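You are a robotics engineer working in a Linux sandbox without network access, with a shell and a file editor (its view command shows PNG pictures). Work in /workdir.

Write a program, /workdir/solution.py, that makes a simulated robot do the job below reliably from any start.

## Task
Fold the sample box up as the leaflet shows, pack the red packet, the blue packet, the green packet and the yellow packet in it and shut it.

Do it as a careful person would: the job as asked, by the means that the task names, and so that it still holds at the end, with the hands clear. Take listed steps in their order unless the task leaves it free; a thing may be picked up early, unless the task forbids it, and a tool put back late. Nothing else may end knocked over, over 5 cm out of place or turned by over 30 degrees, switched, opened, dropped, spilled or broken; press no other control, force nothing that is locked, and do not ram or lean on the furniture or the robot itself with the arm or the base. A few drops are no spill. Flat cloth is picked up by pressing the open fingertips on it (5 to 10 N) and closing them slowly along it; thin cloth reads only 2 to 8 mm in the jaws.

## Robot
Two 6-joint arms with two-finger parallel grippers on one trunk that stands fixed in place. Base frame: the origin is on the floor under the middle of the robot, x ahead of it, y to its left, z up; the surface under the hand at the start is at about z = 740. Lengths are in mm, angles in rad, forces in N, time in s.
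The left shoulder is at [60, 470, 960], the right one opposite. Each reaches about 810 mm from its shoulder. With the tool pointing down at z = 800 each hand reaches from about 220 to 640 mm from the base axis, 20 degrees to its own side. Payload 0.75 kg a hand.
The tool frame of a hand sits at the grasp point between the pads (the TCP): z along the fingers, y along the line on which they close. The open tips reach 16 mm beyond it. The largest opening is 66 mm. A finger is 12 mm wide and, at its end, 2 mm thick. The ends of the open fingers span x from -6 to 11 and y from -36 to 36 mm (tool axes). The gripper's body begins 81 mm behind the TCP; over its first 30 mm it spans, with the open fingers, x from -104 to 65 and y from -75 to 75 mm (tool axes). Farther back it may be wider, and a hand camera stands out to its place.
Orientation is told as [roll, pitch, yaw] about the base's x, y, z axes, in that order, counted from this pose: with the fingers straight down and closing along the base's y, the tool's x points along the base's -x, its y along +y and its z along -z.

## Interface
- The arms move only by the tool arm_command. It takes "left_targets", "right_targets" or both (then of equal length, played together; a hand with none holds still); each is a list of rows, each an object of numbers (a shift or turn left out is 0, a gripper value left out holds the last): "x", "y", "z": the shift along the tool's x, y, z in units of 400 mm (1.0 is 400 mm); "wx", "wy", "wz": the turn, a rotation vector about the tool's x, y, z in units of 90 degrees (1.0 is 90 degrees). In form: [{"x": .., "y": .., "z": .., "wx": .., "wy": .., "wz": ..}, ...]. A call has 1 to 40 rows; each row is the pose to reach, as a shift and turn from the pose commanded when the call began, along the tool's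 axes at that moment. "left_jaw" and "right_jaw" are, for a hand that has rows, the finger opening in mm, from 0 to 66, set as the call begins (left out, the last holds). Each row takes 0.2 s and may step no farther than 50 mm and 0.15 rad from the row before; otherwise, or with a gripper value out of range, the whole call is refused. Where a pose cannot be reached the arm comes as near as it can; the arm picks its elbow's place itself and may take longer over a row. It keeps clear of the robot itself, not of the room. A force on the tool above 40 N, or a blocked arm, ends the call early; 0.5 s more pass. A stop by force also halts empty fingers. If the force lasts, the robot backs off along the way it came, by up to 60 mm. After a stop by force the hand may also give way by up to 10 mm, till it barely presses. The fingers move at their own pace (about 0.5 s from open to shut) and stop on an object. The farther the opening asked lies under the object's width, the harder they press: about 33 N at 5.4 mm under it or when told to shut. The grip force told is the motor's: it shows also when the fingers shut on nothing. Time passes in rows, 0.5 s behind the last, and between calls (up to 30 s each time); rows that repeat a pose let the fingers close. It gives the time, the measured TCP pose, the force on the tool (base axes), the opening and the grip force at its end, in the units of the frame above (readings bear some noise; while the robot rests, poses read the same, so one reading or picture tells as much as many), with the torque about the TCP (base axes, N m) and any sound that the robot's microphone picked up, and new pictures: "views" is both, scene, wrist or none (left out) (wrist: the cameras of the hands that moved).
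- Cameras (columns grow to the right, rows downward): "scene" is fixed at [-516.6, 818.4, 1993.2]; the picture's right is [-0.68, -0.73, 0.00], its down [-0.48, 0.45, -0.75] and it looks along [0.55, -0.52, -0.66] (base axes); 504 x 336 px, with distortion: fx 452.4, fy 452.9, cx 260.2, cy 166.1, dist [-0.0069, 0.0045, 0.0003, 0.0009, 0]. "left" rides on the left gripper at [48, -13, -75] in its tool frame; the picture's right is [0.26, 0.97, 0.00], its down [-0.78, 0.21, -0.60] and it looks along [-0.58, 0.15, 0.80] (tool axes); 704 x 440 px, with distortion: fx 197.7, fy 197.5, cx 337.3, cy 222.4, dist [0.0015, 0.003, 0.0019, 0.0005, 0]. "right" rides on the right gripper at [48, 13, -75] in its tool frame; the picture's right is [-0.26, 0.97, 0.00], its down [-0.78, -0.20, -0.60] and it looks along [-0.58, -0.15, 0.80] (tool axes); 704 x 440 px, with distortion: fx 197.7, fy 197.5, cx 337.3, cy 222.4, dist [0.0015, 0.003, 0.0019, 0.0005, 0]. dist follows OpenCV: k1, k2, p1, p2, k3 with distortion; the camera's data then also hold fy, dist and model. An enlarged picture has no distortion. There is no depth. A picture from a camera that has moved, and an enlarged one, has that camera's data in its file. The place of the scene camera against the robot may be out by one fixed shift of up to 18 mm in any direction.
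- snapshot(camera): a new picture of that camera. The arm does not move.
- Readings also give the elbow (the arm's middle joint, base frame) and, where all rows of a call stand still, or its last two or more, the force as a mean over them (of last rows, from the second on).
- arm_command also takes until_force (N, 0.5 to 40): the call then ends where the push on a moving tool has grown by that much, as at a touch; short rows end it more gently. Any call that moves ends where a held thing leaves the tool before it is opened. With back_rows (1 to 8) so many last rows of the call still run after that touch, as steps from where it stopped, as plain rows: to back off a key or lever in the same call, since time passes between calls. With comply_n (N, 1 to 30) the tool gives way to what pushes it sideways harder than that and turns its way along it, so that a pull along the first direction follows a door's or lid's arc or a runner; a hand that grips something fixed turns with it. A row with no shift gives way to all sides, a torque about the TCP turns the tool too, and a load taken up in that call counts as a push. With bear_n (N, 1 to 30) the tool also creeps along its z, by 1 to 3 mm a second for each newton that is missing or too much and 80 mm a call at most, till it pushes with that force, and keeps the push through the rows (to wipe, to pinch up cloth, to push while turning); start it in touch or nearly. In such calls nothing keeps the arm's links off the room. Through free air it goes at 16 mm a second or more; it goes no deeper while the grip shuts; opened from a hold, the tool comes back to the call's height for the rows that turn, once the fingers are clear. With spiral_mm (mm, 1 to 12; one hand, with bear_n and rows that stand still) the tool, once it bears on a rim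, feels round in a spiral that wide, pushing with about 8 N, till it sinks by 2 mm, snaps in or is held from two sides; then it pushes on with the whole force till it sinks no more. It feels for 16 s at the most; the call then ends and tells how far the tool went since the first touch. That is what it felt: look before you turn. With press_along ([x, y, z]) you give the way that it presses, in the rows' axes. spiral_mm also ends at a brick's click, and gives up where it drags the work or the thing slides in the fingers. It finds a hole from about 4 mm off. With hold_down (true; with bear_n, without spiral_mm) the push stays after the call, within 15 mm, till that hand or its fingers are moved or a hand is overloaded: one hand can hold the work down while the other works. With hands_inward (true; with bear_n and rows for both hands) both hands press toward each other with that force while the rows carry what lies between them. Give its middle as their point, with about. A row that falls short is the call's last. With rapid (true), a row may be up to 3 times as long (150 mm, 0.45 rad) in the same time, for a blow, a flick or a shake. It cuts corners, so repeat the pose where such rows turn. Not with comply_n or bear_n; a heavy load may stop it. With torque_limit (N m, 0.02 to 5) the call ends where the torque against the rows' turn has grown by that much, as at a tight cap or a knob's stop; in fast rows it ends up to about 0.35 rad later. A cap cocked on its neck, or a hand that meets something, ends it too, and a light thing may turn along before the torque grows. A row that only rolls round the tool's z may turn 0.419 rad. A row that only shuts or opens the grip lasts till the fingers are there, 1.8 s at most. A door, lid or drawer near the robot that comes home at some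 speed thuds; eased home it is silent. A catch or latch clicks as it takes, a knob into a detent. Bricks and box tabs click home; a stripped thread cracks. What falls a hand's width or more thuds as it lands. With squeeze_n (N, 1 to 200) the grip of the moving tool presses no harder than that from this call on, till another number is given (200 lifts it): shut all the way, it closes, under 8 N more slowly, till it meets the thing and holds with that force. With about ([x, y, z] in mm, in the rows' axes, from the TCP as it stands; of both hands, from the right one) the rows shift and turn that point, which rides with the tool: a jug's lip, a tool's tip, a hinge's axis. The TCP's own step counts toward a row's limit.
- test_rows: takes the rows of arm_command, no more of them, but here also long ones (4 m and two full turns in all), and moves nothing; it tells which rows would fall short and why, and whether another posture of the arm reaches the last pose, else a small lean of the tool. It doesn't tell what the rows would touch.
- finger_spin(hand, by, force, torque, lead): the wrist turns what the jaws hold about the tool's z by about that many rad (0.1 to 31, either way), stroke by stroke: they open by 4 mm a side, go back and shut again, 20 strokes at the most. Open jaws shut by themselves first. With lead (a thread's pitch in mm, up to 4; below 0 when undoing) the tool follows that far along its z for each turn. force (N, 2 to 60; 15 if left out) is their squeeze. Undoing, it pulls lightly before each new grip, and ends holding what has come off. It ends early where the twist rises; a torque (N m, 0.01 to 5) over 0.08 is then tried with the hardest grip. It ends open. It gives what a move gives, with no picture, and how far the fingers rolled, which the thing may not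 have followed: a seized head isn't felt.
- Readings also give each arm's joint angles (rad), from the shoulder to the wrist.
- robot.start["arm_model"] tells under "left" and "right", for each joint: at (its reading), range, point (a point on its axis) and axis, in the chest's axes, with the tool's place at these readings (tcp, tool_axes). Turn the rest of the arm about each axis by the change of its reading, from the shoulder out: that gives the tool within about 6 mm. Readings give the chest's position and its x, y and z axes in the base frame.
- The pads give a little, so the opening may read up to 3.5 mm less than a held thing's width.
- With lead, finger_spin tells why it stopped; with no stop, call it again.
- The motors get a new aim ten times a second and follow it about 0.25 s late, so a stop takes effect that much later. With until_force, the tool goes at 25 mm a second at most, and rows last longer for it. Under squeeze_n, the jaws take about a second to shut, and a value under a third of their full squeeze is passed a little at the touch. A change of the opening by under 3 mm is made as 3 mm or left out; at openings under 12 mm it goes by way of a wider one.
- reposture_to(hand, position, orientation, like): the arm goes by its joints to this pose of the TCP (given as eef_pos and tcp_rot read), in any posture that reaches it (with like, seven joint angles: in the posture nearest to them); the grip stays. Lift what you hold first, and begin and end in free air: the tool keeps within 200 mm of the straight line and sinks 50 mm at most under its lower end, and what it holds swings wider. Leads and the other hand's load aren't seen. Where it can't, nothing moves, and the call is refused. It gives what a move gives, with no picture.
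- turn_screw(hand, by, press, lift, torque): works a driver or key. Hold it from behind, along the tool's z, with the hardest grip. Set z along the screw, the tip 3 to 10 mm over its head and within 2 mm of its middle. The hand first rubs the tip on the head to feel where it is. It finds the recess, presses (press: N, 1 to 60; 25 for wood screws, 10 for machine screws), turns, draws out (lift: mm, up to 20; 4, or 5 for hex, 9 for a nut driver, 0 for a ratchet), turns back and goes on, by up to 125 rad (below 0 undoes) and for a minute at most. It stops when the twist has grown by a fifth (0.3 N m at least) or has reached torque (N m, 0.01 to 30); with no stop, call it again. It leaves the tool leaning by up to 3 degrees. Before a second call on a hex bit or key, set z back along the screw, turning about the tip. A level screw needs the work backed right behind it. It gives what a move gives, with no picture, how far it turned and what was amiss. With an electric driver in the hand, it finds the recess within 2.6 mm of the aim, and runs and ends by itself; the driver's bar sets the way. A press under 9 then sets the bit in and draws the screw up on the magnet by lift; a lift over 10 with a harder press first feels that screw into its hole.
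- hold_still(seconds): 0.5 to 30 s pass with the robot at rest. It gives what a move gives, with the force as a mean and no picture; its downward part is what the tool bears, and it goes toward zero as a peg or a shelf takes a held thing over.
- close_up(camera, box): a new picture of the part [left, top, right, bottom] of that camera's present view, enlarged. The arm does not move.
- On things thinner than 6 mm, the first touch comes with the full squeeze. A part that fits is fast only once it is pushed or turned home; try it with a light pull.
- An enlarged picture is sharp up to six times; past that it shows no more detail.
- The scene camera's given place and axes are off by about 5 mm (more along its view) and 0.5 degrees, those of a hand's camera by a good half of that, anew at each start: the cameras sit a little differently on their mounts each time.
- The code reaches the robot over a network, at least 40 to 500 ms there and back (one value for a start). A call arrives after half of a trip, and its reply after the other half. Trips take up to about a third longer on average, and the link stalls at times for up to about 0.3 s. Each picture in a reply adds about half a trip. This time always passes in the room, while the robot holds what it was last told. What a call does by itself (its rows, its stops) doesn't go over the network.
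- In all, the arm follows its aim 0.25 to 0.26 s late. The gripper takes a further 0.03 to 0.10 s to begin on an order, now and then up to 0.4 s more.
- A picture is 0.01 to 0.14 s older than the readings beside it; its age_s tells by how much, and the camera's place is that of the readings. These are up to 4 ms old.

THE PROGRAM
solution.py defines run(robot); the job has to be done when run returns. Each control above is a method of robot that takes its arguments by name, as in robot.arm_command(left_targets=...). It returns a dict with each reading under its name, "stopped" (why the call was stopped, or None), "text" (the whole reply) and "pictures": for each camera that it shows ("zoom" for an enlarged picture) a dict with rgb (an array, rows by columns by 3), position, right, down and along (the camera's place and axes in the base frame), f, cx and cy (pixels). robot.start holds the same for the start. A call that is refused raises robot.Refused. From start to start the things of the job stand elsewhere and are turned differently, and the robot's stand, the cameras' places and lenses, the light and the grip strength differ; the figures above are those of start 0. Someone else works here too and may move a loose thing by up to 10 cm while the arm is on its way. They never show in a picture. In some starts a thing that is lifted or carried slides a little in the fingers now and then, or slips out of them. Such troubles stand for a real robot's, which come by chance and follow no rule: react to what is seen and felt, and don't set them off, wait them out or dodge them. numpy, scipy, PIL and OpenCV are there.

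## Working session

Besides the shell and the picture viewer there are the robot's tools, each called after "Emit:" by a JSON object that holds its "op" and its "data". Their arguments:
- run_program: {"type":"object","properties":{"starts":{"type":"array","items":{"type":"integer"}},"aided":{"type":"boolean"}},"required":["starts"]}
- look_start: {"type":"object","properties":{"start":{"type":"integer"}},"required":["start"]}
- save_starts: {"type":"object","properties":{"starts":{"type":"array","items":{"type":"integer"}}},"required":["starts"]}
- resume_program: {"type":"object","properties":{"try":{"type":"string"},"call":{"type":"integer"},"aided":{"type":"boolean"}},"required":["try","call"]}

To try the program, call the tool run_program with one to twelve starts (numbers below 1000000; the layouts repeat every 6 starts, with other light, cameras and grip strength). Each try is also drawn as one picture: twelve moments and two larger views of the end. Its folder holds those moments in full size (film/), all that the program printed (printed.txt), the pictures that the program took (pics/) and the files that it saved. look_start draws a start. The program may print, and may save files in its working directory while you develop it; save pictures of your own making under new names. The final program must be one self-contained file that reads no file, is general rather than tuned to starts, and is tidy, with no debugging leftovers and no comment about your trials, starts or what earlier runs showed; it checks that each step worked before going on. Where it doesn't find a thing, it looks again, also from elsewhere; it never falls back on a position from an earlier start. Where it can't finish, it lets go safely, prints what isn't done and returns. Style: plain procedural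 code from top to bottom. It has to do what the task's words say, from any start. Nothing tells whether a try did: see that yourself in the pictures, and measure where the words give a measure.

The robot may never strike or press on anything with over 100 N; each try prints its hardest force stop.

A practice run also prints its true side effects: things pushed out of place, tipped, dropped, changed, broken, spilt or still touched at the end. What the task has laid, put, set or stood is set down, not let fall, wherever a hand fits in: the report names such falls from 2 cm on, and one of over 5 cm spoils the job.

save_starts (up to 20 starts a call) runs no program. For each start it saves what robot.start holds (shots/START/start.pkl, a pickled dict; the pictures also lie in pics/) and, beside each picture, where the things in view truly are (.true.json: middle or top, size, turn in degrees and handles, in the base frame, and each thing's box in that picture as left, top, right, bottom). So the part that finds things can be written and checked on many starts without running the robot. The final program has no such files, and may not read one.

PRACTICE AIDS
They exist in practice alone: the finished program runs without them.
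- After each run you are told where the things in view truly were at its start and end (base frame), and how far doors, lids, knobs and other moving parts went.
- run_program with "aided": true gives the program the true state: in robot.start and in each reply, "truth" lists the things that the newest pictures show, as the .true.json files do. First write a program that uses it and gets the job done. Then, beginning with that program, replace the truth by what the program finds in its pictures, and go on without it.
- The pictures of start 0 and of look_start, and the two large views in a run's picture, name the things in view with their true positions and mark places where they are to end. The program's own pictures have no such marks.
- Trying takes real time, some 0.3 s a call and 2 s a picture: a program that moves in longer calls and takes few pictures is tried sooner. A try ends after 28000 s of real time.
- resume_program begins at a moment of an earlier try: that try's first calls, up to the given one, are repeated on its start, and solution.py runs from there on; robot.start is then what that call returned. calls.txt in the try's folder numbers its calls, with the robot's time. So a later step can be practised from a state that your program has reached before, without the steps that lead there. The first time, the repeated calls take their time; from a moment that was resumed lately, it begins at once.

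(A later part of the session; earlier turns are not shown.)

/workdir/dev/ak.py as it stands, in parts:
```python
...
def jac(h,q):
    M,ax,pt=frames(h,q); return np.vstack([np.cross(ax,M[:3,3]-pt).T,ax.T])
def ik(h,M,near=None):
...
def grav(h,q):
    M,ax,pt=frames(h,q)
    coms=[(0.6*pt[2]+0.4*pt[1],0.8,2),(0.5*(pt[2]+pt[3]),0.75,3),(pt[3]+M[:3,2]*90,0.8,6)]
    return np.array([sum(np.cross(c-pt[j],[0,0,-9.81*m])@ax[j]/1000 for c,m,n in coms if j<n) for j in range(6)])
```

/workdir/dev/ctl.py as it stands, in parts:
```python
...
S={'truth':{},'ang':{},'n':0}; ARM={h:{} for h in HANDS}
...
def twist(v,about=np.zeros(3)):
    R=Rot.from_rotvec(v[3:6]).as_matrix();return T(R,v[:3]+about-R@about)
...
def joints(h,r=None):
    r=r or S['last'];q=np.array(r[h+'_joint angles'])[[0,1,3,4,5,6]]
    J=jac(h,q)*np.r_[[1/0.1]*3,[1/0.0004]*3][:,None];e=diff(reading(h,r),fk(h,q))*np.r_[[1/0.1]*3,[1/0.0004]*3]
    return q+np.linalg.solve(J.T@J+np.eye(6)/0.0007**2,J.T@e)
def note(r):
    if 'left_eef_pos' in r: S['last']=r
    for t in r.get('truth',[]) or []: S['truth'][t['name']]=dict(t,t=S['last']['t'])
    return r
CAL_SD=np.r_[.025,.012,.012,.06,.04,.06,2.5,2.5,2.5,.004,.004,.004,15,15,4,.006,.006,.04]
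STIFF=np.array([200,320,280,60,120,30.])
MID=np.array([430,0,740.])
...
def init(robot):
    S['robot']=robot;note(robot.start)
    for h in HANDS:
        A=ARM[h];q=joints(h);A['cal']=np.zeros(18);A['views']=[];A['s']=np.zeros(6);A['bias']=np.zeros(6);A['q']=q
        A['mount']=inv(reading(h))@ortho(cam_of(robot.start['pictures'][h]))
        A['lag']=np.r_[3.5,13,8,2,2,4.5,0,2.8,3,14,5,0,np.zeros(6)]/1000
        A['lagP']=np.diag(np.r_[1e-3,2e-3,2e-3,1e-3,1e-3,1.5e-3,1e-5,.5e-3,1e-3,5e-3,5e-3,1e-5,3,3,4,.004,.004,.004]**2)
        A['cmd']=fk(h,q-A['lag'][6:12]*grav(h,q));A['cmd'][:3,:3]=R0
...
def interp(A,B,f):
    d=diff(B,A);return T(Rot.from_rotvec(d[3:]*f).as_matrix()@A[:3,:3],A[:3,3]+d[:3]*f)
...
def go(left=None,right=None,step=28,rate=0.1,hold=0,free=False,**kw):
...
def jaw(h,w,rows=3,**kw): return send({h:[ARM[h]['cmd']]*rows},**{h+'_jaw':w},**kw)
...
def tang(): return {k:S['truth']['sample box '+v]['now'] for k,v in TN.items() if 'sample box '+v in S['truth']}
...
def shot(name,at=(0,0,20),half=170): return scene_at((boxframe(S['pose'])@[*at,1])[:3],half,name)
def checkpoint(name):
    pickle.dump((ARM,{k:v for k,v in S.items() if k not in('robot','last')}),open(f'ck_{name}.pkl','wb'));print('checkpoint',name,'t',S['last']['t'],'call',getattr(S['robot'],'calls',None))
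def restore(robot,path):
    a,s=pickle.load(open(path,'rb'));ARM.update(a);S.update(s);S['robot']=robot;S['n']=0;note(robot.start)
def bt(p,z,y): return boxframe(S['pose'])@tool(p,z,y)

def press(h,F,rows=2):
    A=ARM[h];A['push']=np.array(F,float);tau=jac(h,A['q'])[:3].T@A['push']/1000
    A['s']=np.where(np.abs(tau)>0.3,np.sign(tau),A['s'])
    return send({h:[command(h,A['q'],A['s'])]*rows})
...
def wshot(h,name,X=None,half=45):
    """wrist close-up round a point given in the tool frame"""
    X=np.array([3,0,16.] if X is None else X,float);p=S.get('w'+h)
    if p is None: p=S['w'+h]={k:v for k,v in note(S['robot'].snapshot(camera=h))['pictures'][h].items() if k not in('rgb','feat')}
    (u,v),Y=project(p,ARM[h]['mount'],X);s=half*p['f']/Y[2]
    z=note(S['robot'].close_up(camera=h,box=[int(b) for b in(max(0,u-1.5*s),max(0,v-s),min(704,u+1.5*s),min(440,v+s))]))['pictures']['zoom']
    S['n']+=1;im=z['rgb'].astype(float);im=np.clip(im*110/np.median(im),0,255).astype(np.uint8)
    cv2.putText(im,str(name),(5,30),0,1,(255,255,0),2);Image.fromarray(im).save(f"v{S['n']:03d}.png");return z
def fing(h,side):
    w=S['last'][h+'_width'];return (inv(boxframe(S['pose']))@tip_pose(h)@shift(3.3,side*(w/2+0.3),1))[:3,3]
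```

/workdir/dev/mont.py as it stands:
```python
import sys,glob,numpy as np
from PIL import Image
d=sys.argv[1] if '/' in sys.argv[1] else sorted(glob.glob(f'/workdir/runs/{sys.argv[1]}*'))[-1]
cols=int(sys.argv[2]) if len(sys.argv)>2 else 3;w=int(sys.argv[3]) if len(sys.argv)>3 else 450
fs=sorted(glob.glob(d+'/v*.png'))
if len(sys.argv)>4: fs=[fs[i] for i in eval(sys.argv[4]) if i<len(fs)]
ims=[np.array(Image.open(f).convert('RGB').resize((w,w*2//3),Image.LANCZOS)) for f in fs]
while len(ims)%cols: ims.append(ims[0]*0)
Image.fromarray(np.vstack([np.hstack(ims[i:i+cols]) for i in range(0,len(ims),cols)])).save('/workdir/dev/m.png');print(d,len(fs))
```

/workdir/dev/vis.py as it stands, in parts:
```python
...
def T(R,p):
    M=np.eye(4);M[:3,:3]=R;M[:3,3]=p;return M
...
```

Emit:
{"op": "resume_program", "data": {"try": "runs/012_start2", "call": 15, "aided": true}}

```text
start 2: the program ran to its end; ended at 277 s after 43 calls; force stops 0; side effects: sample box left side is still touched; picture: runs/018_start2/film.png
truly, at the start (base frame, mm): sample box middle [459.0, 32.0, 741.0], turned 0.0 degrees; red packet middle [394.0, -263.0, 753.0], turned 4.0 degrees; sample box inside top [459.0, 34.0, 743.0], turned 0.0 degrees; blue packet middle [415.0, -341.0, 753.0], turned -5.0 degrees; green packet middle [582.0, -241.0, 753.0], turned 7.0 degrees; yellow packet middle [524.0, -324.0, 753.0], turned 4.0 degrees; sample box left side middle [333.0, 32.0, 741.0], turned to 0.0 degrees (shut 90.0, open 0.0); sample box left front ear middle [333.0, -76.0, 741.0], turned to -0.0 degrees (shut 90.0, open 0.0); sample box left back ear middle [333.0, 138.0, 741.0], turned to 0.0 degrees (shut 90.0, open 0.0); sample box front wall middle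 [460.0, -75.0, 741.0], turned to -0.0 degrees (shut 90.0, open 0.0); sample box wall top middle [460.0, -103.0, 741.0], turned to -0.0 degrees (shut 90.0, open 0.0); sample box back wall middle [459.0, 139.0, 741.0], turned to -0.0 degrees (shut 90.0, open 0.0); sample box inner wall middle [460.0, -131.0, 741.0], turned to -0.0 degrees (shut 90.0, open 0.0); sample box right side middle [586.0, 32.0, 741.0], turned to 0.0 degrees (shut 90.0, open 0.0); sample box left lid wing middle [343.0, 243.0, 741.0], turned to 0.0 degrees (shut 90.0, open 0.0); sample box right front ear middle [586.0, -75.0, 741.0], turned to -0.0 degrees (shut 90.0, open 0.0)
truly, at the end (base frame, mm): sample box middle [461.0, 34.0, 741.0], turned 1.0 degrees; red packet middle [394.0, -263.0, 753.0], turned 4.0 degrees; sample box inside top [461.0, 36.0, 743.0], turned 1.0 degrees; blue packet middle [415.0, -341.0, 753.0], turned -5.0 degrees; green packet middle [582.0, -241.0, 753.0], turned 7.0 degrees; yellow packet middle [524.0, -324.0, 753.0], turned 4.0 degrees; sample box left side middle [334.0, 33.0, 741.0], turned to -0.0 degrees (shut 90.0, open 0.0); sample box left front ear middle [336.0, -75.0, 743.0], turned to 3.5 degrees (shut 90.0, open 0.0); sample box left back ear middle [333.0, 139.0, 742.0], turned to 0.1 degrees (shut 90.0, open 0.0); sample box wall top middle [462.0, -101.0, 742.0], turned to -0.0 degrees (shut 90.0, open 0.0); sample box inner wall middle [463.0, -129.0, 742.0], turned to 0.0 degrees (shut 90.0, open 0.0); sample box front wall middle [462.0, -72.0, 742.0], turned to -0.0 degrees (shut 90.0, open 0.0); sample box back wall middle [459.0, 141.0, 741.0], turned to 0.0 degrees (shut 90.0, open 0.0); sample box left lid wing middle [342.0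, 244.0, 742.0], turned to 0.0 degrees (shut 90.0, open 0.0); sample box lid middle [458.0, 243.0, 742.0], turned to -0.0 degrees (shut 90.0, open 0.0); sample box right side middle [587.0, 36.0, 742.0], turned to -0.0 degrees (shut 90.0, open 0.0)
truly, parts that move: sample box left side turns from 90 (shut) to 0 (open) degrees: 0 at the start, 0 to 0 on the way, -0 at the end; sample box left front ear turns from 90 (shut) to 0 (open) degrees: -0 at the start, -0 to 17.4 on the way, 3.5 at the end; sample box left back ear turns from 90 (shut) to 0 (open) degrees: 0 at the start, 0 to 0.1 on the way, 0.1 at the end; sample box front wall turns from 90 (shut) to 0 (open) degrees: -0 at the start, -0 to -0 on the way, -0 at the end; sample box wall top turns from 90 (shut) to 0 (open) degrees: -0 at the start, -0 to -0 on the way, -0 at the end; sample box back wall turns from 90 (shut) to 0 (open) degrees: -0 at the start, -0 to -0 on the way, 0 at the end; sample box inner wall turns from 90 (shut) to 0 (open) degrees: -0 at the start, -0 to -0 on the way, 0 at the end; sample box right side turns from 90 (shut) to 0 (open) degrees: 0 at the start, 0 to 0 on the way, -0 at the end
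R above 0.0 -0.0 [459.0, 32.0, 741.0] tip [-127.2 -147.3    6.3] F [-0.1, 0.2, 2.6] 73.2
down 0.0 -0.0 [459.0, 32.0, 741.0] tip [-128.6 -147.5   -1.4] F [0.1, -3.5, 10.8] 75.7
in 0.0 -0.0 [460.0, 34.0, 742.0] tip [-122.2 -138.3   -1.5] F [-5.9, -14.4, 13.3] 77.8
arc 4 0.0 -0.0 [460.0, 34.0, 741.0] tip [-122.4 -138.1   -1.6] F [-1.2, -8.1, -1.1] 79.0
arc 8 0.6 -0.0 [460.0, 34.0, 741.0] tip [-122.3 -138.1   -1.2] F [-0.8, -8.1, -4.0] 80.1
arc 14 4.2 -0.0 [460.0, 34.0, 741.0] tip [-122.3 -138.     2.8] F [-0.3, -9.4, -2.8] 81.5
arc 20 10.1 -0.0 [460.0, 34.0, 741.0] tip [-122.3 -137.1    8.7] F [-1.2, -10.4, -2.0] 82.8
arc 30 17.4 -0.0 [460.0, 34.0, 741.0] tip [-122.1 -135.4   16. ] F [-2.3, -11.9, -1.2] 85.5
arc 40 3.4 -0.0 [460.0, 35.0, 741.0] tip [-128.6 -113.8   28.4] F [-0.8, -1.0, -3.2] 87.2
arc 50 3.4 -0.0 [460.0, 35.0, 741.0] tip [-127.4 -108.9   36. ] F [0.9, -1.6, -3.1] 89.0
arc 60 3.4 -0.0 [460.0, 35.0, 741.0] tip [-128.5 -101.7   40.8] F [-1.0, -2.2, -1.5] 90.8
rel 3.4 -0.0 [460.0, 35.0, 741.0] tip [-127.  -149.3   39.6] F [4.1, 4.2, -2.6] 94.2
10s 3.4 -0.0 [460.0, 35.0, 741.0] tip [-126.9 -150.3   40.2] F [2.7, 1.3, -1.6] 104.9
arc 75 3.4 -0.0 [460.0, 35.0, 741.0] tip [-127.5  -90.    42.2] F [-3.3, -5.9, 0.1] 110.8
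rel 3.4 -0.0 [460.0, 35.0, 741.0] tip [-127.6 -139.6   12.5] F [2.7, 4.6, -2.2] 113.6
10s 3.4 -0.0 [460.0, 35.0, 741.0] tip [-127.9 -140.9   13. ] F [2.0, 2.9, -2.7] 124.3
arc 90 3.4 -0.0 [460.0, 35.0, 741.0] tip [-127.3  -79.2   44.2] F [-3.6, -4.3, 0.7] 129.8
rel 3.4 -0.0 [460.0, 35.0, 741.0] tip [-128.5 -139.1   11.8] F [3.4, 3.8, -4.0] 132.6
10s 3.4 -0.0 [460.0, 35.0, 741.0] tip [-128.6 -140.5   12.6] F [1.7, 2.7, -1.0] 143.3
arc 105 3.4 -0.0 [460.0, 35.0, 741.0] tip [-127.3  -67.1   41.9] F [-2.9, -4.2, 0.4] 148.9
rel 3.4 -0.0 [460.0, 35.0, 741.0] tip [-126.8 -140.8   14.7] F [3.1, 3.6, -2.7] 151.6
10s 3.4 -0.0 [460.0, 35.0, 741.0] tip [-126.9 -141.8   15.6] F [1.7, 1.5, -2.1] 162.4
arc 120 3.4 -0.0 [460.0, 35.0, 741.0] tip [-126.9  -55.4   38.4] F [-3.1, -5.2, 1.7] 169.3
rel 3.4 -0.0 [460.0, 35.0, 741.0] tip [-127.7 -139.3   13.2] F [3.8, 3.5, -2.4] 173.6
10s 3.4 -0.0 [461.0, 35.0, 741.0] tip [-128.1 -140.1   13.5] F [2.2, 2.3, -1.9] 184.3
30s 3.5 -0.0 [461.0, 34.0, 741.0] tip [-127.4 -140.9   15.7] F [0.7, 0.4, -1.2] 215.5
30s 3.5 -0.0 [461.0, 34.0, 741.0] tip [-126.7 -140.7   16.8] F [0.4, 0.3, 0.6] 246.2
30s 3.5 -0.0 [461.0, 34.0, 741.0] tip [-126.6 -140.6   17.4] F [-0.2, 0.1, -0.2] 277.0
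```

```bash
cd /workdir; cat > solution.py <<'E'
import sys; sys.path.insert(0,'/workdir/dev')
from ctl import *
def run(robot):
    restore(robot,'/workdir/runs/012_start2/ck_cal.pkl')
    H=lambda z:bt((-125,20,z),(0,-0.35,-1),(0,1,0))
    jaw('left',0,rows=1);jaw('right',0,rows=1)
    go(left=H(40),free=True,hold=1);go(left=H(3),step=8,hold=1)
    press('left',(0,0,-12))
    P=lambda y,z:bt((-130,y,z),(0,0.4,-1),(0,1,0))
    def st(t):
        b=S['truth']['sample box']['centre'];th=np.radians(tang()['fear-']);f=fing('right',1);d=f[1:]-[-78.5+b[1]-32,0]
        print(t,tang().get('fear-'),tang().get('side-'),b,'tip',f,'r,n',np.array([-d[0]*np.cos(th)+d[1]*np.sin(th),d[0]*np.sin(th)+d[1]*np.cos(th)]),'F',S['last']['right_force'],S['last']['t'])
    go(right=P(-146,60),free=True);go(right=P(-146,8),step=15,free=True);st('R above')
    go(right=P(-146,0),step=3);press('right',(0,0,-2));st('down')
    go(right=P(-128,0),step=3,hold=1);st('in');wshot('right','in',(3,0,16),20)
    ARM['right']['push']=np.zeros(3)
    arc=lambda th,r:P(-78.5-r*np.cos(np.radians(th)),r*np.sin(np.radians(th)))
    for th in(10,18,24,28,31,34,37,40,43,46,50,55):
        go(right=arc(th,np.interp(th,[10,30],[50,53])),step=2);st(f'arc {th}')
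        if 20<th<47: wshot('right',th,(3,0,16),20)
E
```

```text
(no output)
```

Emit:
{"op": "resume_program", "data": {"try": "runs/012_start2", "call": 15, "aided": true}}

```text
start 2: the program ran to its end; ended at 99 s after 32 calls; force stops 0; side effects: sample box left side is still touched; sample box left front ear is still touched; picture: runs/019_start2/film.png
truly, at the start (base frame, mm): sample box middle [459.0, 32.0, 741.0], turned 0.0 degrees; red packet middle [394.0, -263.0, 753.0], turned 4.0 degrees; sample box inside top [459.0, 34.0, 743.0], turned 0.0 degrees; blue packet middle [415.0, -341.0, 753.0], turned -5.0 degrees; green packet middle [582.0, -241.0, 753.0], turned 7.0 degrees; yellow packet middle [524.0, -324.0, 753.0], turned 4.0 degrees; sample box left side middle [333.0, 32.0, 741.0], turned to 0.0 degrees (shut 90.0, open 0.0); sample box left front ear middle [333.0, -76.0, 741.0], turned to -0.0 degrees (shut 90.0, open 0.0); sample box left back ear middle [333.0, 138.0, 741.0], turned to 0.0 degrees (shut 90.0, open 0.0); sample box front wall middle [460.0, -75.0, 741.0], turned to -0.0 degrees (shut 90.0, open 0.0); sample box wall top middle [460.0, -103.0, 741.0], turned to -0.0 degrees (shut 90.0, open 0.0); sample box back wall middle [459.0, 139.0, 741.0], turned to -0.0 degrees (shut 90.0, open 0.0); sample box inner wall middle [460.0, -131.0, 741.0], turned to -0.0 degrees (shut 90.0, open 0.0); sample box right side middle [586.0, 32.0, 741.0], turned to 0.0 degrees (shut 90.0, open 0.0); sample box left lid wing middle [343.0, 243.0, 741.0], turned to 0.0 degrees (shut 90.0, open 0.0); sample box right front ear middle [586.0, -75.0, 741.0], turned to -0.0 degrees (shut 90.0, open 0.0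)
truly, at the end (base frame, mm): sample box middle [460.0, 33.0, 742.0], turned 0.0 degrees; red packet middle [394.0, -263.0, 753.0], turned 4.0 degrees; sample box inside top [460.0, 35.0, 743.0], turned 0.0 degrees; blue packet middle [415.0, -341.0, 753.0], turned -5.0 degrees; green packet middle [582.0, -241.0, 753.0], turned 7.0 degrees; yellow packet middle [524.0, -324.0, 753.0], turned 4.0 degrees; sample box left side middle [333.0, 32.0, 741.0], turned to -0.0 degrees (shut 90.0, open 0.0); sample box left front ear middle [334.0, -62.0, 766.0], turned to 57.5 degrees (shut 90.0, open 0.0); sample box left back ear middle [333.0, 139.0, 742.0], turned to 0.0 degrees (shut 90.0, open 0.0); sample box front wall middle [461.0, -73.0, 742.0], turned to 0.0 degrees (shut 90.0, open 0.0); sample box wall top middle [461.0, -102.0, 742.0], turned to -0.0 degrees (shut 90.0, open 0.0); sample box inner wall middle [461.0, -130.0, 742.0], turned to -0.0 degrees (shut 90.0, open 0.0); sample box back wall middle [459.0, 140.0, 742.0], turned to 0.0 degrees (shut 90.0, open 0.0); sample box left lid wing middle [342.0, 244.0, 742.0], turned to 0.0 degrees (shut 90.0, open 0.0); sample box lid middle [458.0, 242.0, 742.0], turned to -0.0 degrees (shut 90.0, open 0.0); sample box right side middle [587.0, 34.0, 742.0], turned to -0.0 degrees (shut 90.0, open 0.0)
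truly, parts that move: sample box left side turns from 90 (shut) to 0 (open) degrees: 0 at the start, 0 to 0 on the way, -0 at the end; sample box left front ear turns from 90 (shut) to 0 (open) degrees: -0 at the start, -0 to 57.5 on the way, 57.5 at the end; sample box left back ear turns from 90 (shut) to 0 (open) degrees: 0 at the start, 0 to 0 on the way, 0 at the end; sample box front wall turns from 90 (shut) to 0 (open) degrees: -0 at the start, -0 to -0 on the way, 0 at the end; sample box wall top turns from 90 (shut) to 0 (open) degrees: -0 at the start, -0 to -0 on the way, -0 at the end; sample box back wall turns from 90 (shut) to 0 (open) degrees: -0 at the start, -0 to -0 on the way, 0 at the end; sample box inner wall turns from 90 (shut) to 0 (open) degrees: -0 at the start, -0 to -0 on the way, -0 at the end; sample box right side turns from 90 (shut) to 0 (open) degrees: 0 at the start, 0 to 0 on the way, -0 at the end
R above 0.0 -0.0 [459.0, 32.0, 741.0] tip [-131.7 -146.7    7.3] r,n [68.2  7.3] F [1.0, 1.1, 2.5] 73.1
down 0.0 -0.0 [459.0, 32.0, 741.0] tip [-133.1 -147.4   -1.3] r,n [68.9 -1.3] F [0.3, -0.4, 6.6] 75.6
in 0.0 -0.0 [459.0, 32.0, 741.0] tip [-128.9 -139.6   -1.5] r,n [61.1 -1.5] F [-8.0, -15.5, 15.1] 77.8
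arc 10 2.9 -0.0 [460.0, 33.0, 741.0] tip [-127.9 -138.4    1.4] r,n [60.9 -1.7] F [0.7, -7.6, -3.7] 80.5
arc 18 10.6 -0.0 [460.0, 33.0, 741.0] tip [-128.2 -137.6    9.3] r,n [60.8 -1.9] F [-0.2, -9.2, -2.8] 82.0
arc 24 15.5 -0.0 [460.0, 33.0, 741.0] tip [-128.3 -136.6   14.2] r,n [60.8 -2.1] F [-1.9, -8.8, -2.4] 83.4
arc 28 21.4 -0.0 [460.0, 33.0, 741.0] tip [-128.1 -134.6   20.2] r,n [60.5 -2.1] F [-1.4, -8.4, -1.7] 85.2
arc 31 23.9 -0.0 [460.0, 33.0, 741.0] tip [-128.2 -133.6   22.5] r,n [60.4 -2.2] F [-1.7, -8.5, -0.9] 86.9
arc 34 26.6 -0.0 [460.0, 33.0, 741.0] tip [-128.1 -132.3   25.2] r,n [60.3 -2.1] F [-2.6, -9.7, 0.1] 88.6
arc 37 31.0 -0.0 [460.0, 33.0, 741.0] tip [-128.  -130.1   29.1] r,n [60.1 -2.2] F [-0.8, -8.9, 1.3] 90.2
arc 40 33.4 -0.0 [460.0, 33.0, 741.0] tip [-127.9 -128.6   31.3] r,n [59.9 -2. ] F [-1.7, -9.5, 2.0] 92.0
arc 43 36.6 -0.0 [460.0, 33.0, 742.0] tip [-127.9 -126.7   34. ] r,n [59.8 -2. ] F [-2.5, -10.4, 3.3] 93.7
arc 46 40.7 -0.0 [460.0, 33.0, 742.0] tip [-127.9 -124.3   37.5] r,n [60.  -2.1] F [-2.3, -6.9, 2.3] 95.4
arc 50 47.5 -0.0 [460.0, 33.0, 742.0] tip [-127.6 -119.4   42.3] r,n [59.5 -2.3] F [-2.5, -8.3, 4.1] 97.1
arc 55 57.2 -0.0 [460.0, 33.0, 742.0] tip [-127.9 -111.3   48.9] r,n [59.5 -1.9] F [-2.5, -7.3, 6.1] 98.4
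```

```bash
cd /workdir; python3 dev/mont.py 019 3 500
```

```text
/workdir/runs/019_start2 9
```

View /workdir/dev/m.png

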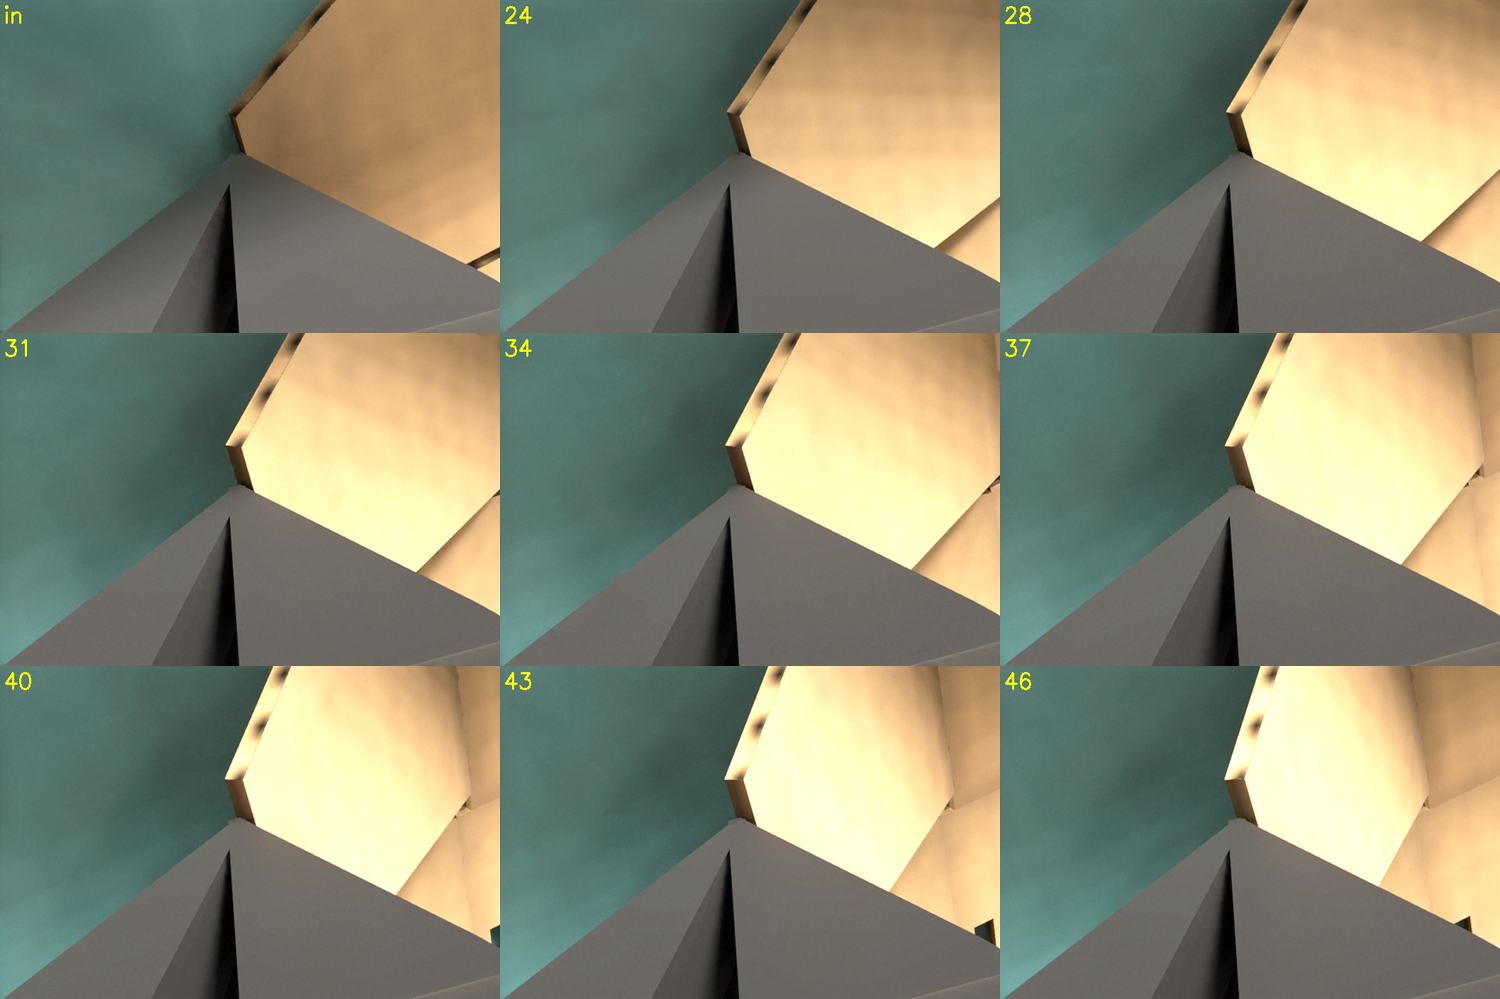

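```bash
cd /workdir; head -20 runs/019_start2/calls.txt; tail -3 runs/019_start2/calls.txt; python3 - <<'E'
import pickle,sys,numpy as np
sys.path.insert(0,'dev')
from ctl import *
# stiffness: motor torque (from the force reading) against command minus reading
rows={h:[] for h in HANDS}
for run in('015','016','017','018','019'):
    import glob
    L=pickle.load(open(glob.glob(f'runs/{run}*/log.pkl')[0],'rb'))
    for seq,st,r in L:
        for h in seq:
            if len(seq[h])<2 or np.abs(seq[h][-1]-seq[h][-2]).max()>1e-9: continue
            q=joints(h,r);qc=ik(h,st[h][0],q);J=jac(h,q)
            tau=-(J[:3].T@r[h+'_force']/1000+J[3:].T@r[h+'_torque'])
            rows[h].append(np.r_[qc-q,tau,grav(h,q)])
np.set_printoptions(precision=3)
for h in HANDS:
    R=np.array(rows[h]);print(h,len(R))
    for j in range(6):
        A=np.column_stack([R[:,6+j],R[:,12+j],np.ones(len(R))]);c,*_=np.linalg.lstsq(A,R[:,j],rcond=None)
        print(j,'kp',1/c[0],c[1:],'res mrad',1000*np.std(A@c-R[:,j]),'range tau',R[:,6+j].min(),R[:,6+j].max(),'dq',R[:,j].min(),R[:,j].max())
E
```

```text
1 1.8 s arm_command
2 3.5 s arm_command
3 6.9 s arm_command
4 12.3 s arm_command
5 16.8 s arm_command
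6 20.2 s arm_command
7 25.6 s arm_command
8 29.2 s arm_command
9 32.7 s arm_command
10 36.1 s arm_command
11 41.5 s arm_command
12 46.1 s arm_command
13 49.4 s arm_command
14 55.0 s arm_command
15 58.8 s arm_command
16 60.1 s arm_command
17 61.5 s arm_command
18 65.2 s arm_command
19 67.2 s arm_command
20 68.4 s arm_command
45 95.6 s close_up
46 97.1 s arm_command
47 98.4 s arm_command
left 9
0 kp 8183.612206373911 [0.    0.004] res mrad 0.1740403899552834 range tau -0.3803713482945262 0.45149788505697874 dq 0.0037291774211323236 0.004339200778532226
1 kp 391.5337471950984 [-0.004  0.013] res mrad 1.7979918203940044 range tau -0.47566540673213753 8.468165952201808 dq -0.0158187774880425 0.004042382173029435
2 kp 206.7692323392865 [-0.019  0.049] res mrad 3.9191430005145786 range tau -1.7906043112971088 5.538747966059905 dq -0.019436678642795968 0.017982673146850203
3 kp 57.13816079752363 [-0.054 -0.015] res mrad 3.2473893206134457 range tau -1.2057049818186871 0.291829230561589 dq -0.021665534538272135 0.0014389175107564212
4 kp 329.83071611705896 [ 0.067 -0.003] res mrad 5.3568695494841645 range tau -1.4115423843544908 0.5879592403853271 dq -0.008304599365147713 0.008258385674286495
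5 kp 63.962797268419415 [0.    0.012] res mrad 4.395326358559909 range tau -0.14255779534953944 0.07246831241187875 dq 0.0037320205874282752 0.01804303311579225
right 31
0 kp 74.60685935955958 [ 0.    -0.003] res mrad 7.646219197999299 range tau -2.158661794961488 1.7872359562331563 dq -0.027100903743910942 0.03360441677970094
1 kp 176.43655025339996 [-0.002 -0.006] res mrad 10.375780079800114 range tau -2.5973368069623617 10.034417277392436 dq -0.04900202817426591 0.024447357479792542
2 kp 228.30070153558418 [-0.003 -0.   ] res mrad 8.116932355369887 range tau -3.8067121227941945 4.828973953768915 dq -0.0289216325758318 0.017277127441153617
3 kp 102.45279893413064 [0.016 0.001] res mrad 4.3362431330438955 range tau -2.0865755547855964 0.7104512259986931 dq -0.02875071732780765 0.009541600163283925
4 kp 431.6659976554926 [-0.015  0.002] res mrad 7.00547205290941 range tau -2.4000371323952185 1.6032852244226898 dq -0.010065956930213615 0.02106338897224891
5 kp 36.47952882185779 [0. 0.] res mrad 7.203275661398633 range tau -0.2651318581213711 0.11869501324829931 dq -0.010256812989614783 0.02341400536206445
```

```bash
cd /workdir; cat > dev/an5.py <<'E'
import pickle,sys,numpy as np,glob
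sys.path.insert(0,'/workdir/dev')
from ctl import *
from scipy.optimize import least_squares
np.set_printoptions(precision=3)
D={h:[] for h in HANDS}
for run in sys.argv[1:]:
    L=pickle.load(open(glob.glob(f'/workdir/runs/{run}*/log.pkl')[0],'rb'))
    for seq,st,r in L:
        for h in HANDS:
            q=joints(h,r);J=jac(h,q)
            tau=-(J[:3].T@r[h+'_force']/1000+J[3:].T@r[h+'_torque'])
            D[h].append((st[h][0],q,tau,grav(h,q)))
for h in HANDS:
    def res(x):
        return np.array([(ik(h,twist(x[:6]*[1,1,1,.001,.001,.001],MID)@c,q)-q)*1000-x[6:12]*tau+x[12:18]*g for c,q,tau,g in D[h]])
    s=least_squares(lambda x:np.r_[res(x).ravel(),x[:6]*.1,x[12:]*.1],np.zeros(18));x=s.x
    print(h,len(D[h]),'E',x[:6],'kp',1000/x[6:12],'sag',x[12:],'res',res(x).std(0))
E
python3 dev/an5.py 015 016 017 018 019
```

```text
left 95 E [ 2.008  0.392 -5.946 -2.593  3.246  1.775] kp [3350.186  287.108  273.112   59.084  153.663  136.859] sag [-0.     0.721  2.182 37.802 58.317  0.   ] res [1.059 2.771 4.956 2.137 4.771 2.435]
right 95 E [-1.246 -1.201 -4.951 -4.741  2.394  0.729] kp [ 71.567 172.314 218.489 107.358 364.881  17.908] sag [-0.     1.862  3.426 -7.641 19.109  0.   ] res [6.227 8.584 6.133 5.039 5.255 6.815]
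```

```bash
cd /workdir; cat > dev/an6.py <<'E'
import pickle,sys,numpy as np,glob
sys.path.insert(0,'/workdir/dev')
from ctl import *
np.set_printoptions(precision=1)
a,s=pickle.load(open('/workdir/runs/012_start2/ck_cal.pkl','rb'))
h='right';E=twist(a[h]['lag'][12:],MID)
for run in sys.argv[1:]:
    L=pickle.load(open(glob.glob(f'/workdir/runs/{run}*/log.pkl')[0],'rb'))
    for seq,st,r in L:
        if h not in seq: continue
        q=joints(h,r);J=jac(h,q)
        tau=-(J[:3].T@r[h+'_force']/1000+J[3:].T@r[h+'_torque'])
        dq=(ik(h,E@st[h][0],q)-q)*1000+a[h]['lag'][6:12]*grav(h,q)*1000
        print(f"{r['t']:6.1f} n{len(seq[h]):3d}",'dq',dq,'tau',tau,'q',(q*1000).round())
E
python3 dev/an6.py 015 018 | cut -c1-200 | head -50
```

```text
  70.4 n 16 dq [  7.6  19.5 -19.8  -1.6   9.8  -4.6] tau [ 0.3 -0.7 -2.1 -0.3 -1.4 -0.1] q [1134.  742. 1259. -327. 1086. -271.]
  72.0 n  4 dq [ 5.5 14.6  0.9  2.9 -0.6 -2.3] tau [0.  1.1 1.1 0.2 0.4 0. ] q [1134.  841. 1274. -351.  981. -229.]
  73.3 n  3 dq [ 5.5 17.2 -3.5  0.2  5.6  1.5] tau [ 0.3  0.9  0.1  0.2 -0.3  0. ] q [1133.  853. 1277. -351.  962. -229.]
  74.5 n  2 dq [ 4.8 20.5 -2.2  4.3  6.9 -0.7] tau [-0.   2.3  0.7  0.  -0.3  0. ] q [1134.  853. 1278. -353.  961. -227.]
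  76.8 n  8 dq [-24.9  14.9  -5.5  -5.9  -8.3   1. ] tau [-1.   1.2 -2.5 -0.6 -2.4  0.1] q [1123.  886. 1207. -330. 1002. -279.]
  78.9 n  2 dq [-24.5   3.4  -4.6  -8.9 -10.    1.7] tau [-1.1 -1.5 -2.7 -0.7 -1.5 -0. ] q [1123.  888. 1204. -328. 1005. -280.]
  80.3 n  3 dq [-24.3 -19.5  -4.1  -8.8  -6.8   1. ] tau [-2.  -1.9 -1.1 -0.8  0.   0. ] q [1123.  887. 1204. -328. 1005. -281.]
  81.8 n  4 dq [-24.3 -22.5  -3.9  -7.5  -4.4  -0.3] tau [-2.2 -2.6 -1.7 -0.9 -0.2  0. ] q [1123.  887. 1204. -328. 1006. -281.]
  84.2 n  5 dq [-24.7 -24.2  -4.   -6.4  -4.2  -2.8] tau [-1.9 -1.7 -0.7 -0.7  0.3 -0. ] q [1123.  883. 1203. -328. 1012. -281.]
  86.1 n  6 dq [ -2.  -20.7  -2.7  -0.3  -2.6  -3.8] tau [ 0.2 -1.6 -0.9 -0.2 -0.  -0.1] q [1099.  874. 1199. -333. 1019. -284.]
  88.8 n  7 dq [ -3.6 -14.9  -6.1   2.7   3.2  -4.5] tau [-0.5 -0.9  0.1 -0.2  0.5 -0. ] q [1098.  861. 1198. -333. 1024. -289.]
  91.0 n  7 dq [ -6.  -14.8 -11.2   3.1   5.5  -3.1] tau [-0.6 -1.7 -0.9 -0.3  0.1 -0. ] q [1098.  855. 1195. -331. 1033. -298.]
  93.1 n  7 dq [ -6.2 -17.9  -7.1   3.3   1.7  -1.2] tau [ 0.4 -1.8 -1.2 -0.1 -0.2 -0. ] q [1094.  853. 1182. -329. 1050. -308.]
  95.8 n  7 dq [ -5.9 -14.3 -11.7   3.5   3.3  -0.7] tau [ 0.7 -1.7 -1.   0.  -0.1 -0.1] q [1088.  847. 1174. -326. 1062. -319.]
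  98.2 n  8 dq [  4.9 -12.7   2.7  -3.3   3.5   2.4] tau [-0.1 -0.2  2.   0.2  1.6  0. ] q [1142.  795. 1274. -336. 1022. -244.]
  61.5 n  1 dq [-3.4 -4.1  1.8  1.3  3.6  0.8] tau [-0.1  0.   1.  -0.1  0.7 -0. ] q [ 277. -201. 2079.  -73. 1296.  320.]
  71.5 n 12 dq [ 10.7  11.5 -16.1  -1.7  -3.5   2.6] tau [ 0.  -0.1 -1.7  0.2 -1.  -0. ] q [ 793.  436. 1908.  421.  628.  461.]
  73.2 n  4 dq [ 6.3 11.6  1.4  2.1 -2.1 -0.5] tau [-0.1  1.1  0.6 -0.1 -0.  -0. ] q [ 795.  563. 1912.  535.  511.  327.]
  74.5 n  3 dq [ 5.5 13.4 -5.4  4.9 -9.5 -5.5] tau [ 0.4  1.8 -1.   0.2 -0.8 -0. ] q [ 795.  582. 1912.  554.  503.  308.]
  75.7 n  2 dq [ 6.7 16.1  2.7 -9.7 -4.9  6.3] tau [ 0.9  4.1  1.2  0.  -0.2  0. ] q [ 794.  582. 1914.  568.  499.  296.]
  77.8 n  7 dq [ 34.   18.4 -15.5  -3.9 -13.6  23.1] tau [ 1.8  2.8 -3.2  0.7 -2.1  0. ] q [ 801.  606. 1859.  516.  527.  361.]
  79.0 n  2 dq [ 33.  -14.5 -19.7   2.3  -5.9  10. ] tau [ 1.7 -1.9 -3.1  0.8 -0.8  0.1] q [ 804.  606. 1856.  499.  527.  390.]
  80.1 n  2 dq [ 33.1 -21.8 -18.    1.8  -3.    8.9] tau [ 1.9 -3.1 -3.5  0.9 -0.7  0. ] q [ 805.  605. 1854.  491.  531.  401.]
  81.5 n  3 dq [ 33.6 -23.9 -16.9   8.3  -5.2   9.5] tau [ 2.5 -2.7 -3.6  1.  -0.8  0.1] q [ 806.  597. 1850.  471.  544.  417.]
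  82.8 n  3 dq [ 34.9 -20.  -19.5   6.7  -7.    9.5] tau [ 2.4 -2.5 -3.9  1.  -1.   0. ] q [ 807.  583. 1848.  459.  557.  435.]
  85.5 n  5 dq [ 38.4 -17.4 -26.4  -0.3  -4.   19.9] tau [ 2.4 -2.5 -4.5  1.1 -1.4  0.1] q [ 810.  568. 1844.  443.  573.  456.]
  87.2 n  5 dq [  5.2 -17.   -8.  -14.9   1.8  19.5] tau [-0.  -1.7 -1.3  0.1 -0.3  0. ] q [ 851.  560. 1809.  435.  586.  489.]
  89.0 n  5 dq [  8.5 -13.   -7.4 -10.2  -3.   13.2] tau [ 0.8 -1.5 -1.   0.3 -0.   0. ] q [ 857.  553. 1787.  410.  609.  528.]
  90.8 n  5 dq [  4.8  -2.3 -10.5  -6.3   1.3   7.8] tau [ 0.2 -1.  -1.2  0.2 -0.4  0. ] q [ 872.  552. 1766.  386.  622.  565.]
  94.2 n 11 dq [ -3.6 -12.5  10.6   2.5  -6.9  -5.9] tau [ 0.3 -0.2  1.7 -0.1  1.  -0. ] q [ 790.  477. 1916.  463.  583.  409.]
 106.2 n  3 dq [ 11.   15.7 -19.6  -6.3   2.8   7.3] tau [ 0.3  0.  -1.3  0.2 -0.7 -0. ] q [ 803.  552. 1901.  515.  523.  361.]
 110.8 n 19 dq [  5.4  11.9 -10.6  -0.5   3.8   2.2] tau [ 0.2 -1.  -2.5  0.3 -1.1  0. ] q [ 890.  572. 1721.  358.  637.  613.]
 113.6 n 10 dq [ -6.7 -11.8   3.8   3.1   5.   -6.2] tau [-0.3 -0.   1.6 -0.2  0.7  0. ] q [ 811.  556. 1894.  506.  521.  375.]
 125.3 n  1 dq [-4.8 -7.6 -2.   1.2  6.3 -4.2] tau [-0.3 -0.4  0.4 -0.1  0.2 -0. ] q [ 809.  551. 1900.  508.  520.  373.]
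 129.8 n 19 dq [  8.2  13.1 -10.5  -3.6  -1.2   6.7] tau [-0.3 -0.5 -1.9  0.1 -1.   0. ] q [ 904.  590. 1677.  341.  659.  647.]
 132.6 n 10 dq [ -6.5 -14.4   5.1  -4.8   1.3  -2.8] tau [ 0.2 -0.8  1.1 -0.1  0.8 -0. ] q [ 810.  558. 1893.  514.  525.  371.]
 144.3 n  1 dq [-4.6 -9.3 -0.9 -6.1  3.2 -0.2] tau [ 0.1 -0.4  0.4 -0.   0.3 -0. ] q [ 809.  553. 1899.  515.  523.  369.]
 148.9 n 19 dq [  8.8  10.6  -9.9 -10.    0.2  12.2] tau [-0.1 -0.6 -1.8  0.1 -0.9  0. ] q [ 920.  619. 1632.  332.  670.  673.]
 151.6 n 10 dq [-0.5 -6.3  2.6 -3.6 -3.4 -0.2] tau [ 0.1 -0.4  1.3 -0.1  0.7  0. ] q [ 804.  550. 1896.  512.  529.  369.]
 163.3 n  1 dq [ 0.9 -2.4 -0.3 -2.1 -4.7  1.4] tau [ 0.1 -0.5  0.3 -0.1  0.3 -0.1] q [ 803.  546. 1899.  511.  531.  367.]
 169.3 n 26 dq [ 7.2 10.1 -3.7 -1.9 -5.1  3.6] tau [ 0.1 -0.1 -1.7  0.2 -1.   0. ] q [ 936.  651. 1584.  313.  681.  706.]
 173.6 n 17 dq [ -5.  -10.5   2.5  -8.6   4.    1.3] tau [ 0.4 -0.1  1.5 -0.1  0.8 -0. ] q [ 809.  554. 1896.  517.  522.  367.]
```

```bash
cd /workdir; python3 - <<'E'
s=open('dev/ctl.py').read()
s=s.replace("STIFF=np.array([200,320,280,60,120,30.])","STIFF=np.array([55,280,240,80,120,30.])")
s=s.replace("""def checkpoint(name):
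    pickle.dump((ARM,{k:v for k,v in S.items() if k not in('robot','last')}),open(f'ck_{name}.pkl','wb'));print('checkpoint',name,'t',S['last']['t'],'call',getattr(S['robot'],'calls',None))""",
"""def checkpoint(name):
    pickle.dump((ARM,{k:v for k,v in S.items() if k not in('robot','last')}),open(f'ck_{name}.pkl','wb'));print('checkpoint',name,'t',S['last']['t'],'call',S.get('calls'))
class Count:
    def __init__(s,r): s.r=r;s.start=r.start;s.Refused=r.Refused
    def __getattr__(s,k):
        def f(**kw):
            S['calls']=S.get('calls',0)+1;return getattr(s.r,k)(**kw)
        return f""")
s=s.replace("S.update(s);S['robot']=robot;S['n']=0;note(robot.start)","S.update(s);S['robot']=Count(robot);S['n']=0;S.setdefault('calls',15);note(robot.start)")
s=s.replace("    S['robot']=robot;note(robot.start)\n    for h in HANDS:","    S['robot']=Count(robot);note(robot.start)\n    for h in HANDS:")
s+='''def wait(t): return note(S['robot'].hold_still(seconds=t))
'''
open('dev/ctl.py','w').write(s)
E
cat > solution.py <<'E'
import sys; sys.path.insert(0,'/workdir/dev')
from ctl import *
def run(robot):
    restore(robot,'/workdir/runs/012_start2/ck_cal.pkl')
    H=lambda z:bt((-125,20,z),(0,-0.35,-1),(0,1,0))
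    jaw('left',0,rows=1);jaw('right',0,rows=1)
    go(left=H(40),free=True,hold=1);go(left=H(3),step=8,hold=1)
    press('left',(0,0,-12))
    P=lambda y,z:bt((-130,y,z),(0,0.4,-1),(0,1,0))
    def st(t):
        b=S['truth']['sample box']['centre'];th=np.radians(tang()['fear-']);f=fing('right',1);d=f[1:]-[-78.5+b[1]-32,0]
        print(t,tang().get('fear-'),tang().get('side-'),'r,n',np.array([-d[0]*np.cos(th)+d[1]*np.sin(th),d[0]*np.sin(th)+d[1]*np.cos(th)]),'F',S['last']['right_force'],S['last']['t'])
    go(right=P(-146,60),free=True);go(right=P(-146,8),step=15,free=True)
    go(right=P(-146,0),step=3);press('right',(0,0,-2))
    ARM['right']['push']=np.array([0,5,-1.]);go(right=P(-138,0),step=3,hold=1);st('in')
    arc=lambda th,r:P(-78.5-r*np.cos(np.radians(th)),r*np.sin(np.radians(th)))
    for th in(5,10,20,30,40):
        t=np.radians(th);ARM['right']['push']=4*np.array([0,np.cos(t),-np.sin(t)]);go(right=arc(th,59),step=2);st(f'arc {th}')
    ARM['right']['push']=np.zeros(3)
    go(right=P(-160,40),step=5,hold=1);st('rel');wait(5);st('5s')
    for top,hold in((60,0),(75,0),(90,0),(90,10),(105,0),(120,0),(135,0)):
        go(right=P(-145,8),step=10)
        go(right=[arc(th,42) for th in np.linspace(10,top-15,8)],step=7,hold=1);st(f'arc {top}')
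        if hold: wait(hold);st('held')
        go(right=[arc(th,42) for th in np.linspace(top-15,10,5)]+[P(-145,8)],step=15);st('rel');wait(5);st('5s')
    for i in range(2): wait(30);st('30s')
E
```

```text
(no output)
```

Emit:
{"op": "resume_program", "data": {"try": "runs/012_start2", "call": 15, "aided": true}}

```text
start 2: the program ran to its end; ended at 257 s after 48 calls; force stops 0; side effects: sample box left side is still touched; picture: runs/020_start2/film.png
truly, at the start (base frame, mm): sample box middle [459.0, 32.0, 741.0], turned 0.0 degrees; red packet middle [394.0, -263.0, 753.0], turned 4.0 degrees; sample box inside top [459.0, 34.0, 743.0], turned 0.0 degrees; blue packet middle [415.0, -341.0, 753.0], turned -5.0 degrees; green packet middle [582.0, -241.0, 753.0], turned 7.0 degrees; yellow packet middle [524.0, -324.0, 753.0], turned 4.0 degrees; sample box left side middle [333.0, 32.0, 741.0], turned to 0.0 degrees (shut 90.0, open 0.0); sample box left front ear middle [333.0, -76.0, 741.0], turned to -0.0 degrees (shut 90.0, open 0.0); sample box left back ear middle [333.0, 138.0, 741.0], turned to 0.0 degrees (shut 90.0, open 0.0); sample box front wall middle [460.0, -75.0, 741.0], turned to -0.0 degrees (shut 90.0, open 0.0); sample box wall top middle [460.0, -103.0, 741.0], turned to -0.0 degrees (shut 90.0, open 0.0); sample box back wall middle [459.0, 139.0, 741.0], turned to -0.0 degrees (shut 90.0, open 0.0); sample box inner wall middle [460.0, -131.0, 741.0], turned to -0.0 degrees (shut 90.0, open 0.0); sample box right side middle [586.0, 32.0, 741.0], turned to 0.0 degrees (shut 90.0, open 0.0); sample box left lid wing middle [343.0, 243.0, 741.0], turned to 0.0 degrees (shut 90.0, open 0.0); sample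 box right front ear middle [586.0, -75.0, 741.0], turned to -0.0 degrees (shut 90.0, open 0.0)
truly, at the end (base frame, mm): sample box middle [460.0, 32.0, 741.0], turned 0.0 degrees; red packet middle [394.0, -263.0, 753.0], turned 4.0 degrees; sample box inside top [460.0, 34.0, 743.0], turned 0.0 degrees; blue packet middle [415.0, -341.0, 753.0], turned -5.0 degrees; green packet middle [582.0, -241.0, 753.0], turned 7.0 degrees; yellow packet middle [524.0, -324.0, 753.0], turned 4.0 degrees; sample box left side middle [333.0, 32.0, 741.0], turned to -0.0 degrees (shut 90.0, open 0.0); sample box left front ear middle [333.0, -76.0, 742.0], turned to 0.1 degrees (shut 90.0, open 0.0); sample box left back ear middle [333.0, 138.0, 742.0], turned to 0.1 degrees (shut 90.0, open 0.0); sample box inner wall middle [460.0, -131.0, 742.0], turned to 0.0 degrees (shut 90.0, open 0.0); sample box wall top middle [460.0, -103.0, 742.0], turned to -0.0 degrees (shut 90.0, open 0.0); sample box front wall middle [460.0, -75.0, 742.0], turned to -0.0 degrees (shut 90.0, open 0.0); sample box back wall middle [459.0, 139.0, 741.0], turned to 0.0 degrees (shut 90.0, open 0.0); sample box left lid wing middle [343.0, 243.0, 741.0], turned to 0.0 degrees (shut 90.0, open 0.0); sample box lid middle [459.0, 240.0, 742.0], turned to -0.0 degrees (shut 90.0, open 0.0); sample box right side middle [586.0, 33.0, 742.0], turned to -0.0 degrees (shut 90.0, open 0.0)
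truly, parts that move: sample box left side turns from 90 (shut) to 0 (open) degrees: 0 at the start, 0 to 0 on the way, -0 at the end; sample box left front ear turns from 90 (shut) to 0 (open) degrees: -0 at the start, -0 to 6.3 on the way, 0.1 at the end; sample box left back ear turns from 90 (shut) to 0 (open) degrees: 0 at the start, 0 to 0.1 on the way, 0.1 at the end; sample box front wall turns from 90 (shut) to 0 (open) degrees: -0 at the start, -0 to -0 on the way, -0 at the end; sample box wall top turns from 90 (shut) to 0 (open) degrees: -0 at the start, -0 to -0 on the way, -0 at the end; sample box back wall turns from 90 (shut) to 0 (open) degrees: -0 at the start, -0 to -0 on the way, 0 at the end; sample box inner wall turns from 90 (shut) to 0 (open) degrees: -0 at the start, -0 to -0 on the way, 0 at the end; sample box right side turns from 90 (shut) to 0 (open) degrees: 0 at the start, 0 to 0 on the way, -0 at the end
in 0.0 -0.0 r,n [60.7 -1.5] F [-6.0, -14.6, 7.1] 77.5
arc 5 1.7 -0.0 r,n [60.4 -1.6] F [-0.7, -8.2, -3.0] 78.8
arc 10 6.3 -0.0 r,n [60.1 -1.8] F [-0.6, -8.2, -2.8] 80.2
arc 20 0.1 -0.0 r,n [48.3 19. ] F [-0.6, -1.5, -1.5] 82.2
arc 30 0.1 -0.0 r,n [46.  27.9] F [-0.7, -0.8, -2.8] 84.1
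arc 40 0.1 -0.0 r,n [40.3 35.6] F [-1.3, -1.2, -3.5] 86.1
rel 0.1 -0.0 r,n [80.5 38.4] F [3.7, 2.9, -2.4] 88.6
5s 0.1 -0.0 r,n [81.1 38.8] F [2.1, 2.9, -2.2] 94.4
arc 60 0.1 -0.0 r,n [30.5 27.9] F [0.2, -1.3, -3.2] 99.1
rel 0.1 -0.0 r,n [65.9  6.6] F [3.2, 4.4, -3.1] 101.2
5s 0.1 -0.0 r,n [66.9  7.4] F [3.4, 2.8, -1.9] 107.0
arc 75 0.1 -0.0 r,n [21.3 34.8] F [0.0, -1.9, -1.9] 111.1
rel 0.1 -0.0 r,n [63.9  7.4] F [2.9, 3.8, -2.3] 113.2
5s 0.1 -0.0 r,n [64.8  7.4] F [2.6, 2.9, -2.5] 119.0
arc 90 0.1 -0.0 r,n [10.2 39.1] F [-2.9, -4.3, 0.9] 123.1
rel 0.1 -0.0 r,n [67.   6.2] F [3.1, 4.0, -3.9] 125.2
5s 0.1 -0.0 r,n [67.5  6.7] F [3.2, 2.1, -1.9] 131.0
arc 90 0.1 -0.0 r,n [11.4 38.1] F [-3.3, -4.9, 0.3] 135.1
held 0.1 -0.0 r,n [ 9.3 38.2] F [-1.2, -2.9, 1.4] 145.9
rel 0.1 -0.0 r,n [65.1  7.1] F [3.8, 4.0, -2.5] 148.0
5s 0.1 -0.0 r,n [66.   7.3] F [1.4, 3.1, -2.7] 153.8
arc 105 0.1 -0.0 r,n [ 0.3 40.4] F [-2.6, -4.5, 1.3] 159.3
rel 0.1 -0.0 r,n [66.1  6.7] F [3.2, 3.5, -2.4] 161.4
5s 0.1 -0.0 r,n [67.1  6.8] F [2.9, 3.6, -2.1] 167.2
arc 120 0.1 -0.0 r,n [-11.1  40.4] F [-3.4, -5.1, 0.7] 172.7
rel 0.1 -0.0 r,n [65.3  5.1] F [3.1, 3.9, -3.1] 175.6
5s 0.1 -0.0 r,n [66.   5.6] F [2.4, 2.5, -2.4] 181.4
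arc 135 0.1 -0.0 r,n [-21.1  35.1] F [-4.4, -4.6, 1.1] 186.9
rel 0.1 -0.0 r,n [66.4  6. ] F [3.4, 3.1, -2.1] 189.9
5s 0.1 -0.0 r,n [67.3  6.3] F [2.7, 1.9, -2.5] 195.6
30s 0.1 -0.0 r,n [68.4  8.2] F [0.1, 1.1, -1.6] 226.4
30s 0.1 -0.0 r,n [68.1  9.7] F [0.6, 0.8, -0.7] 257.1
```

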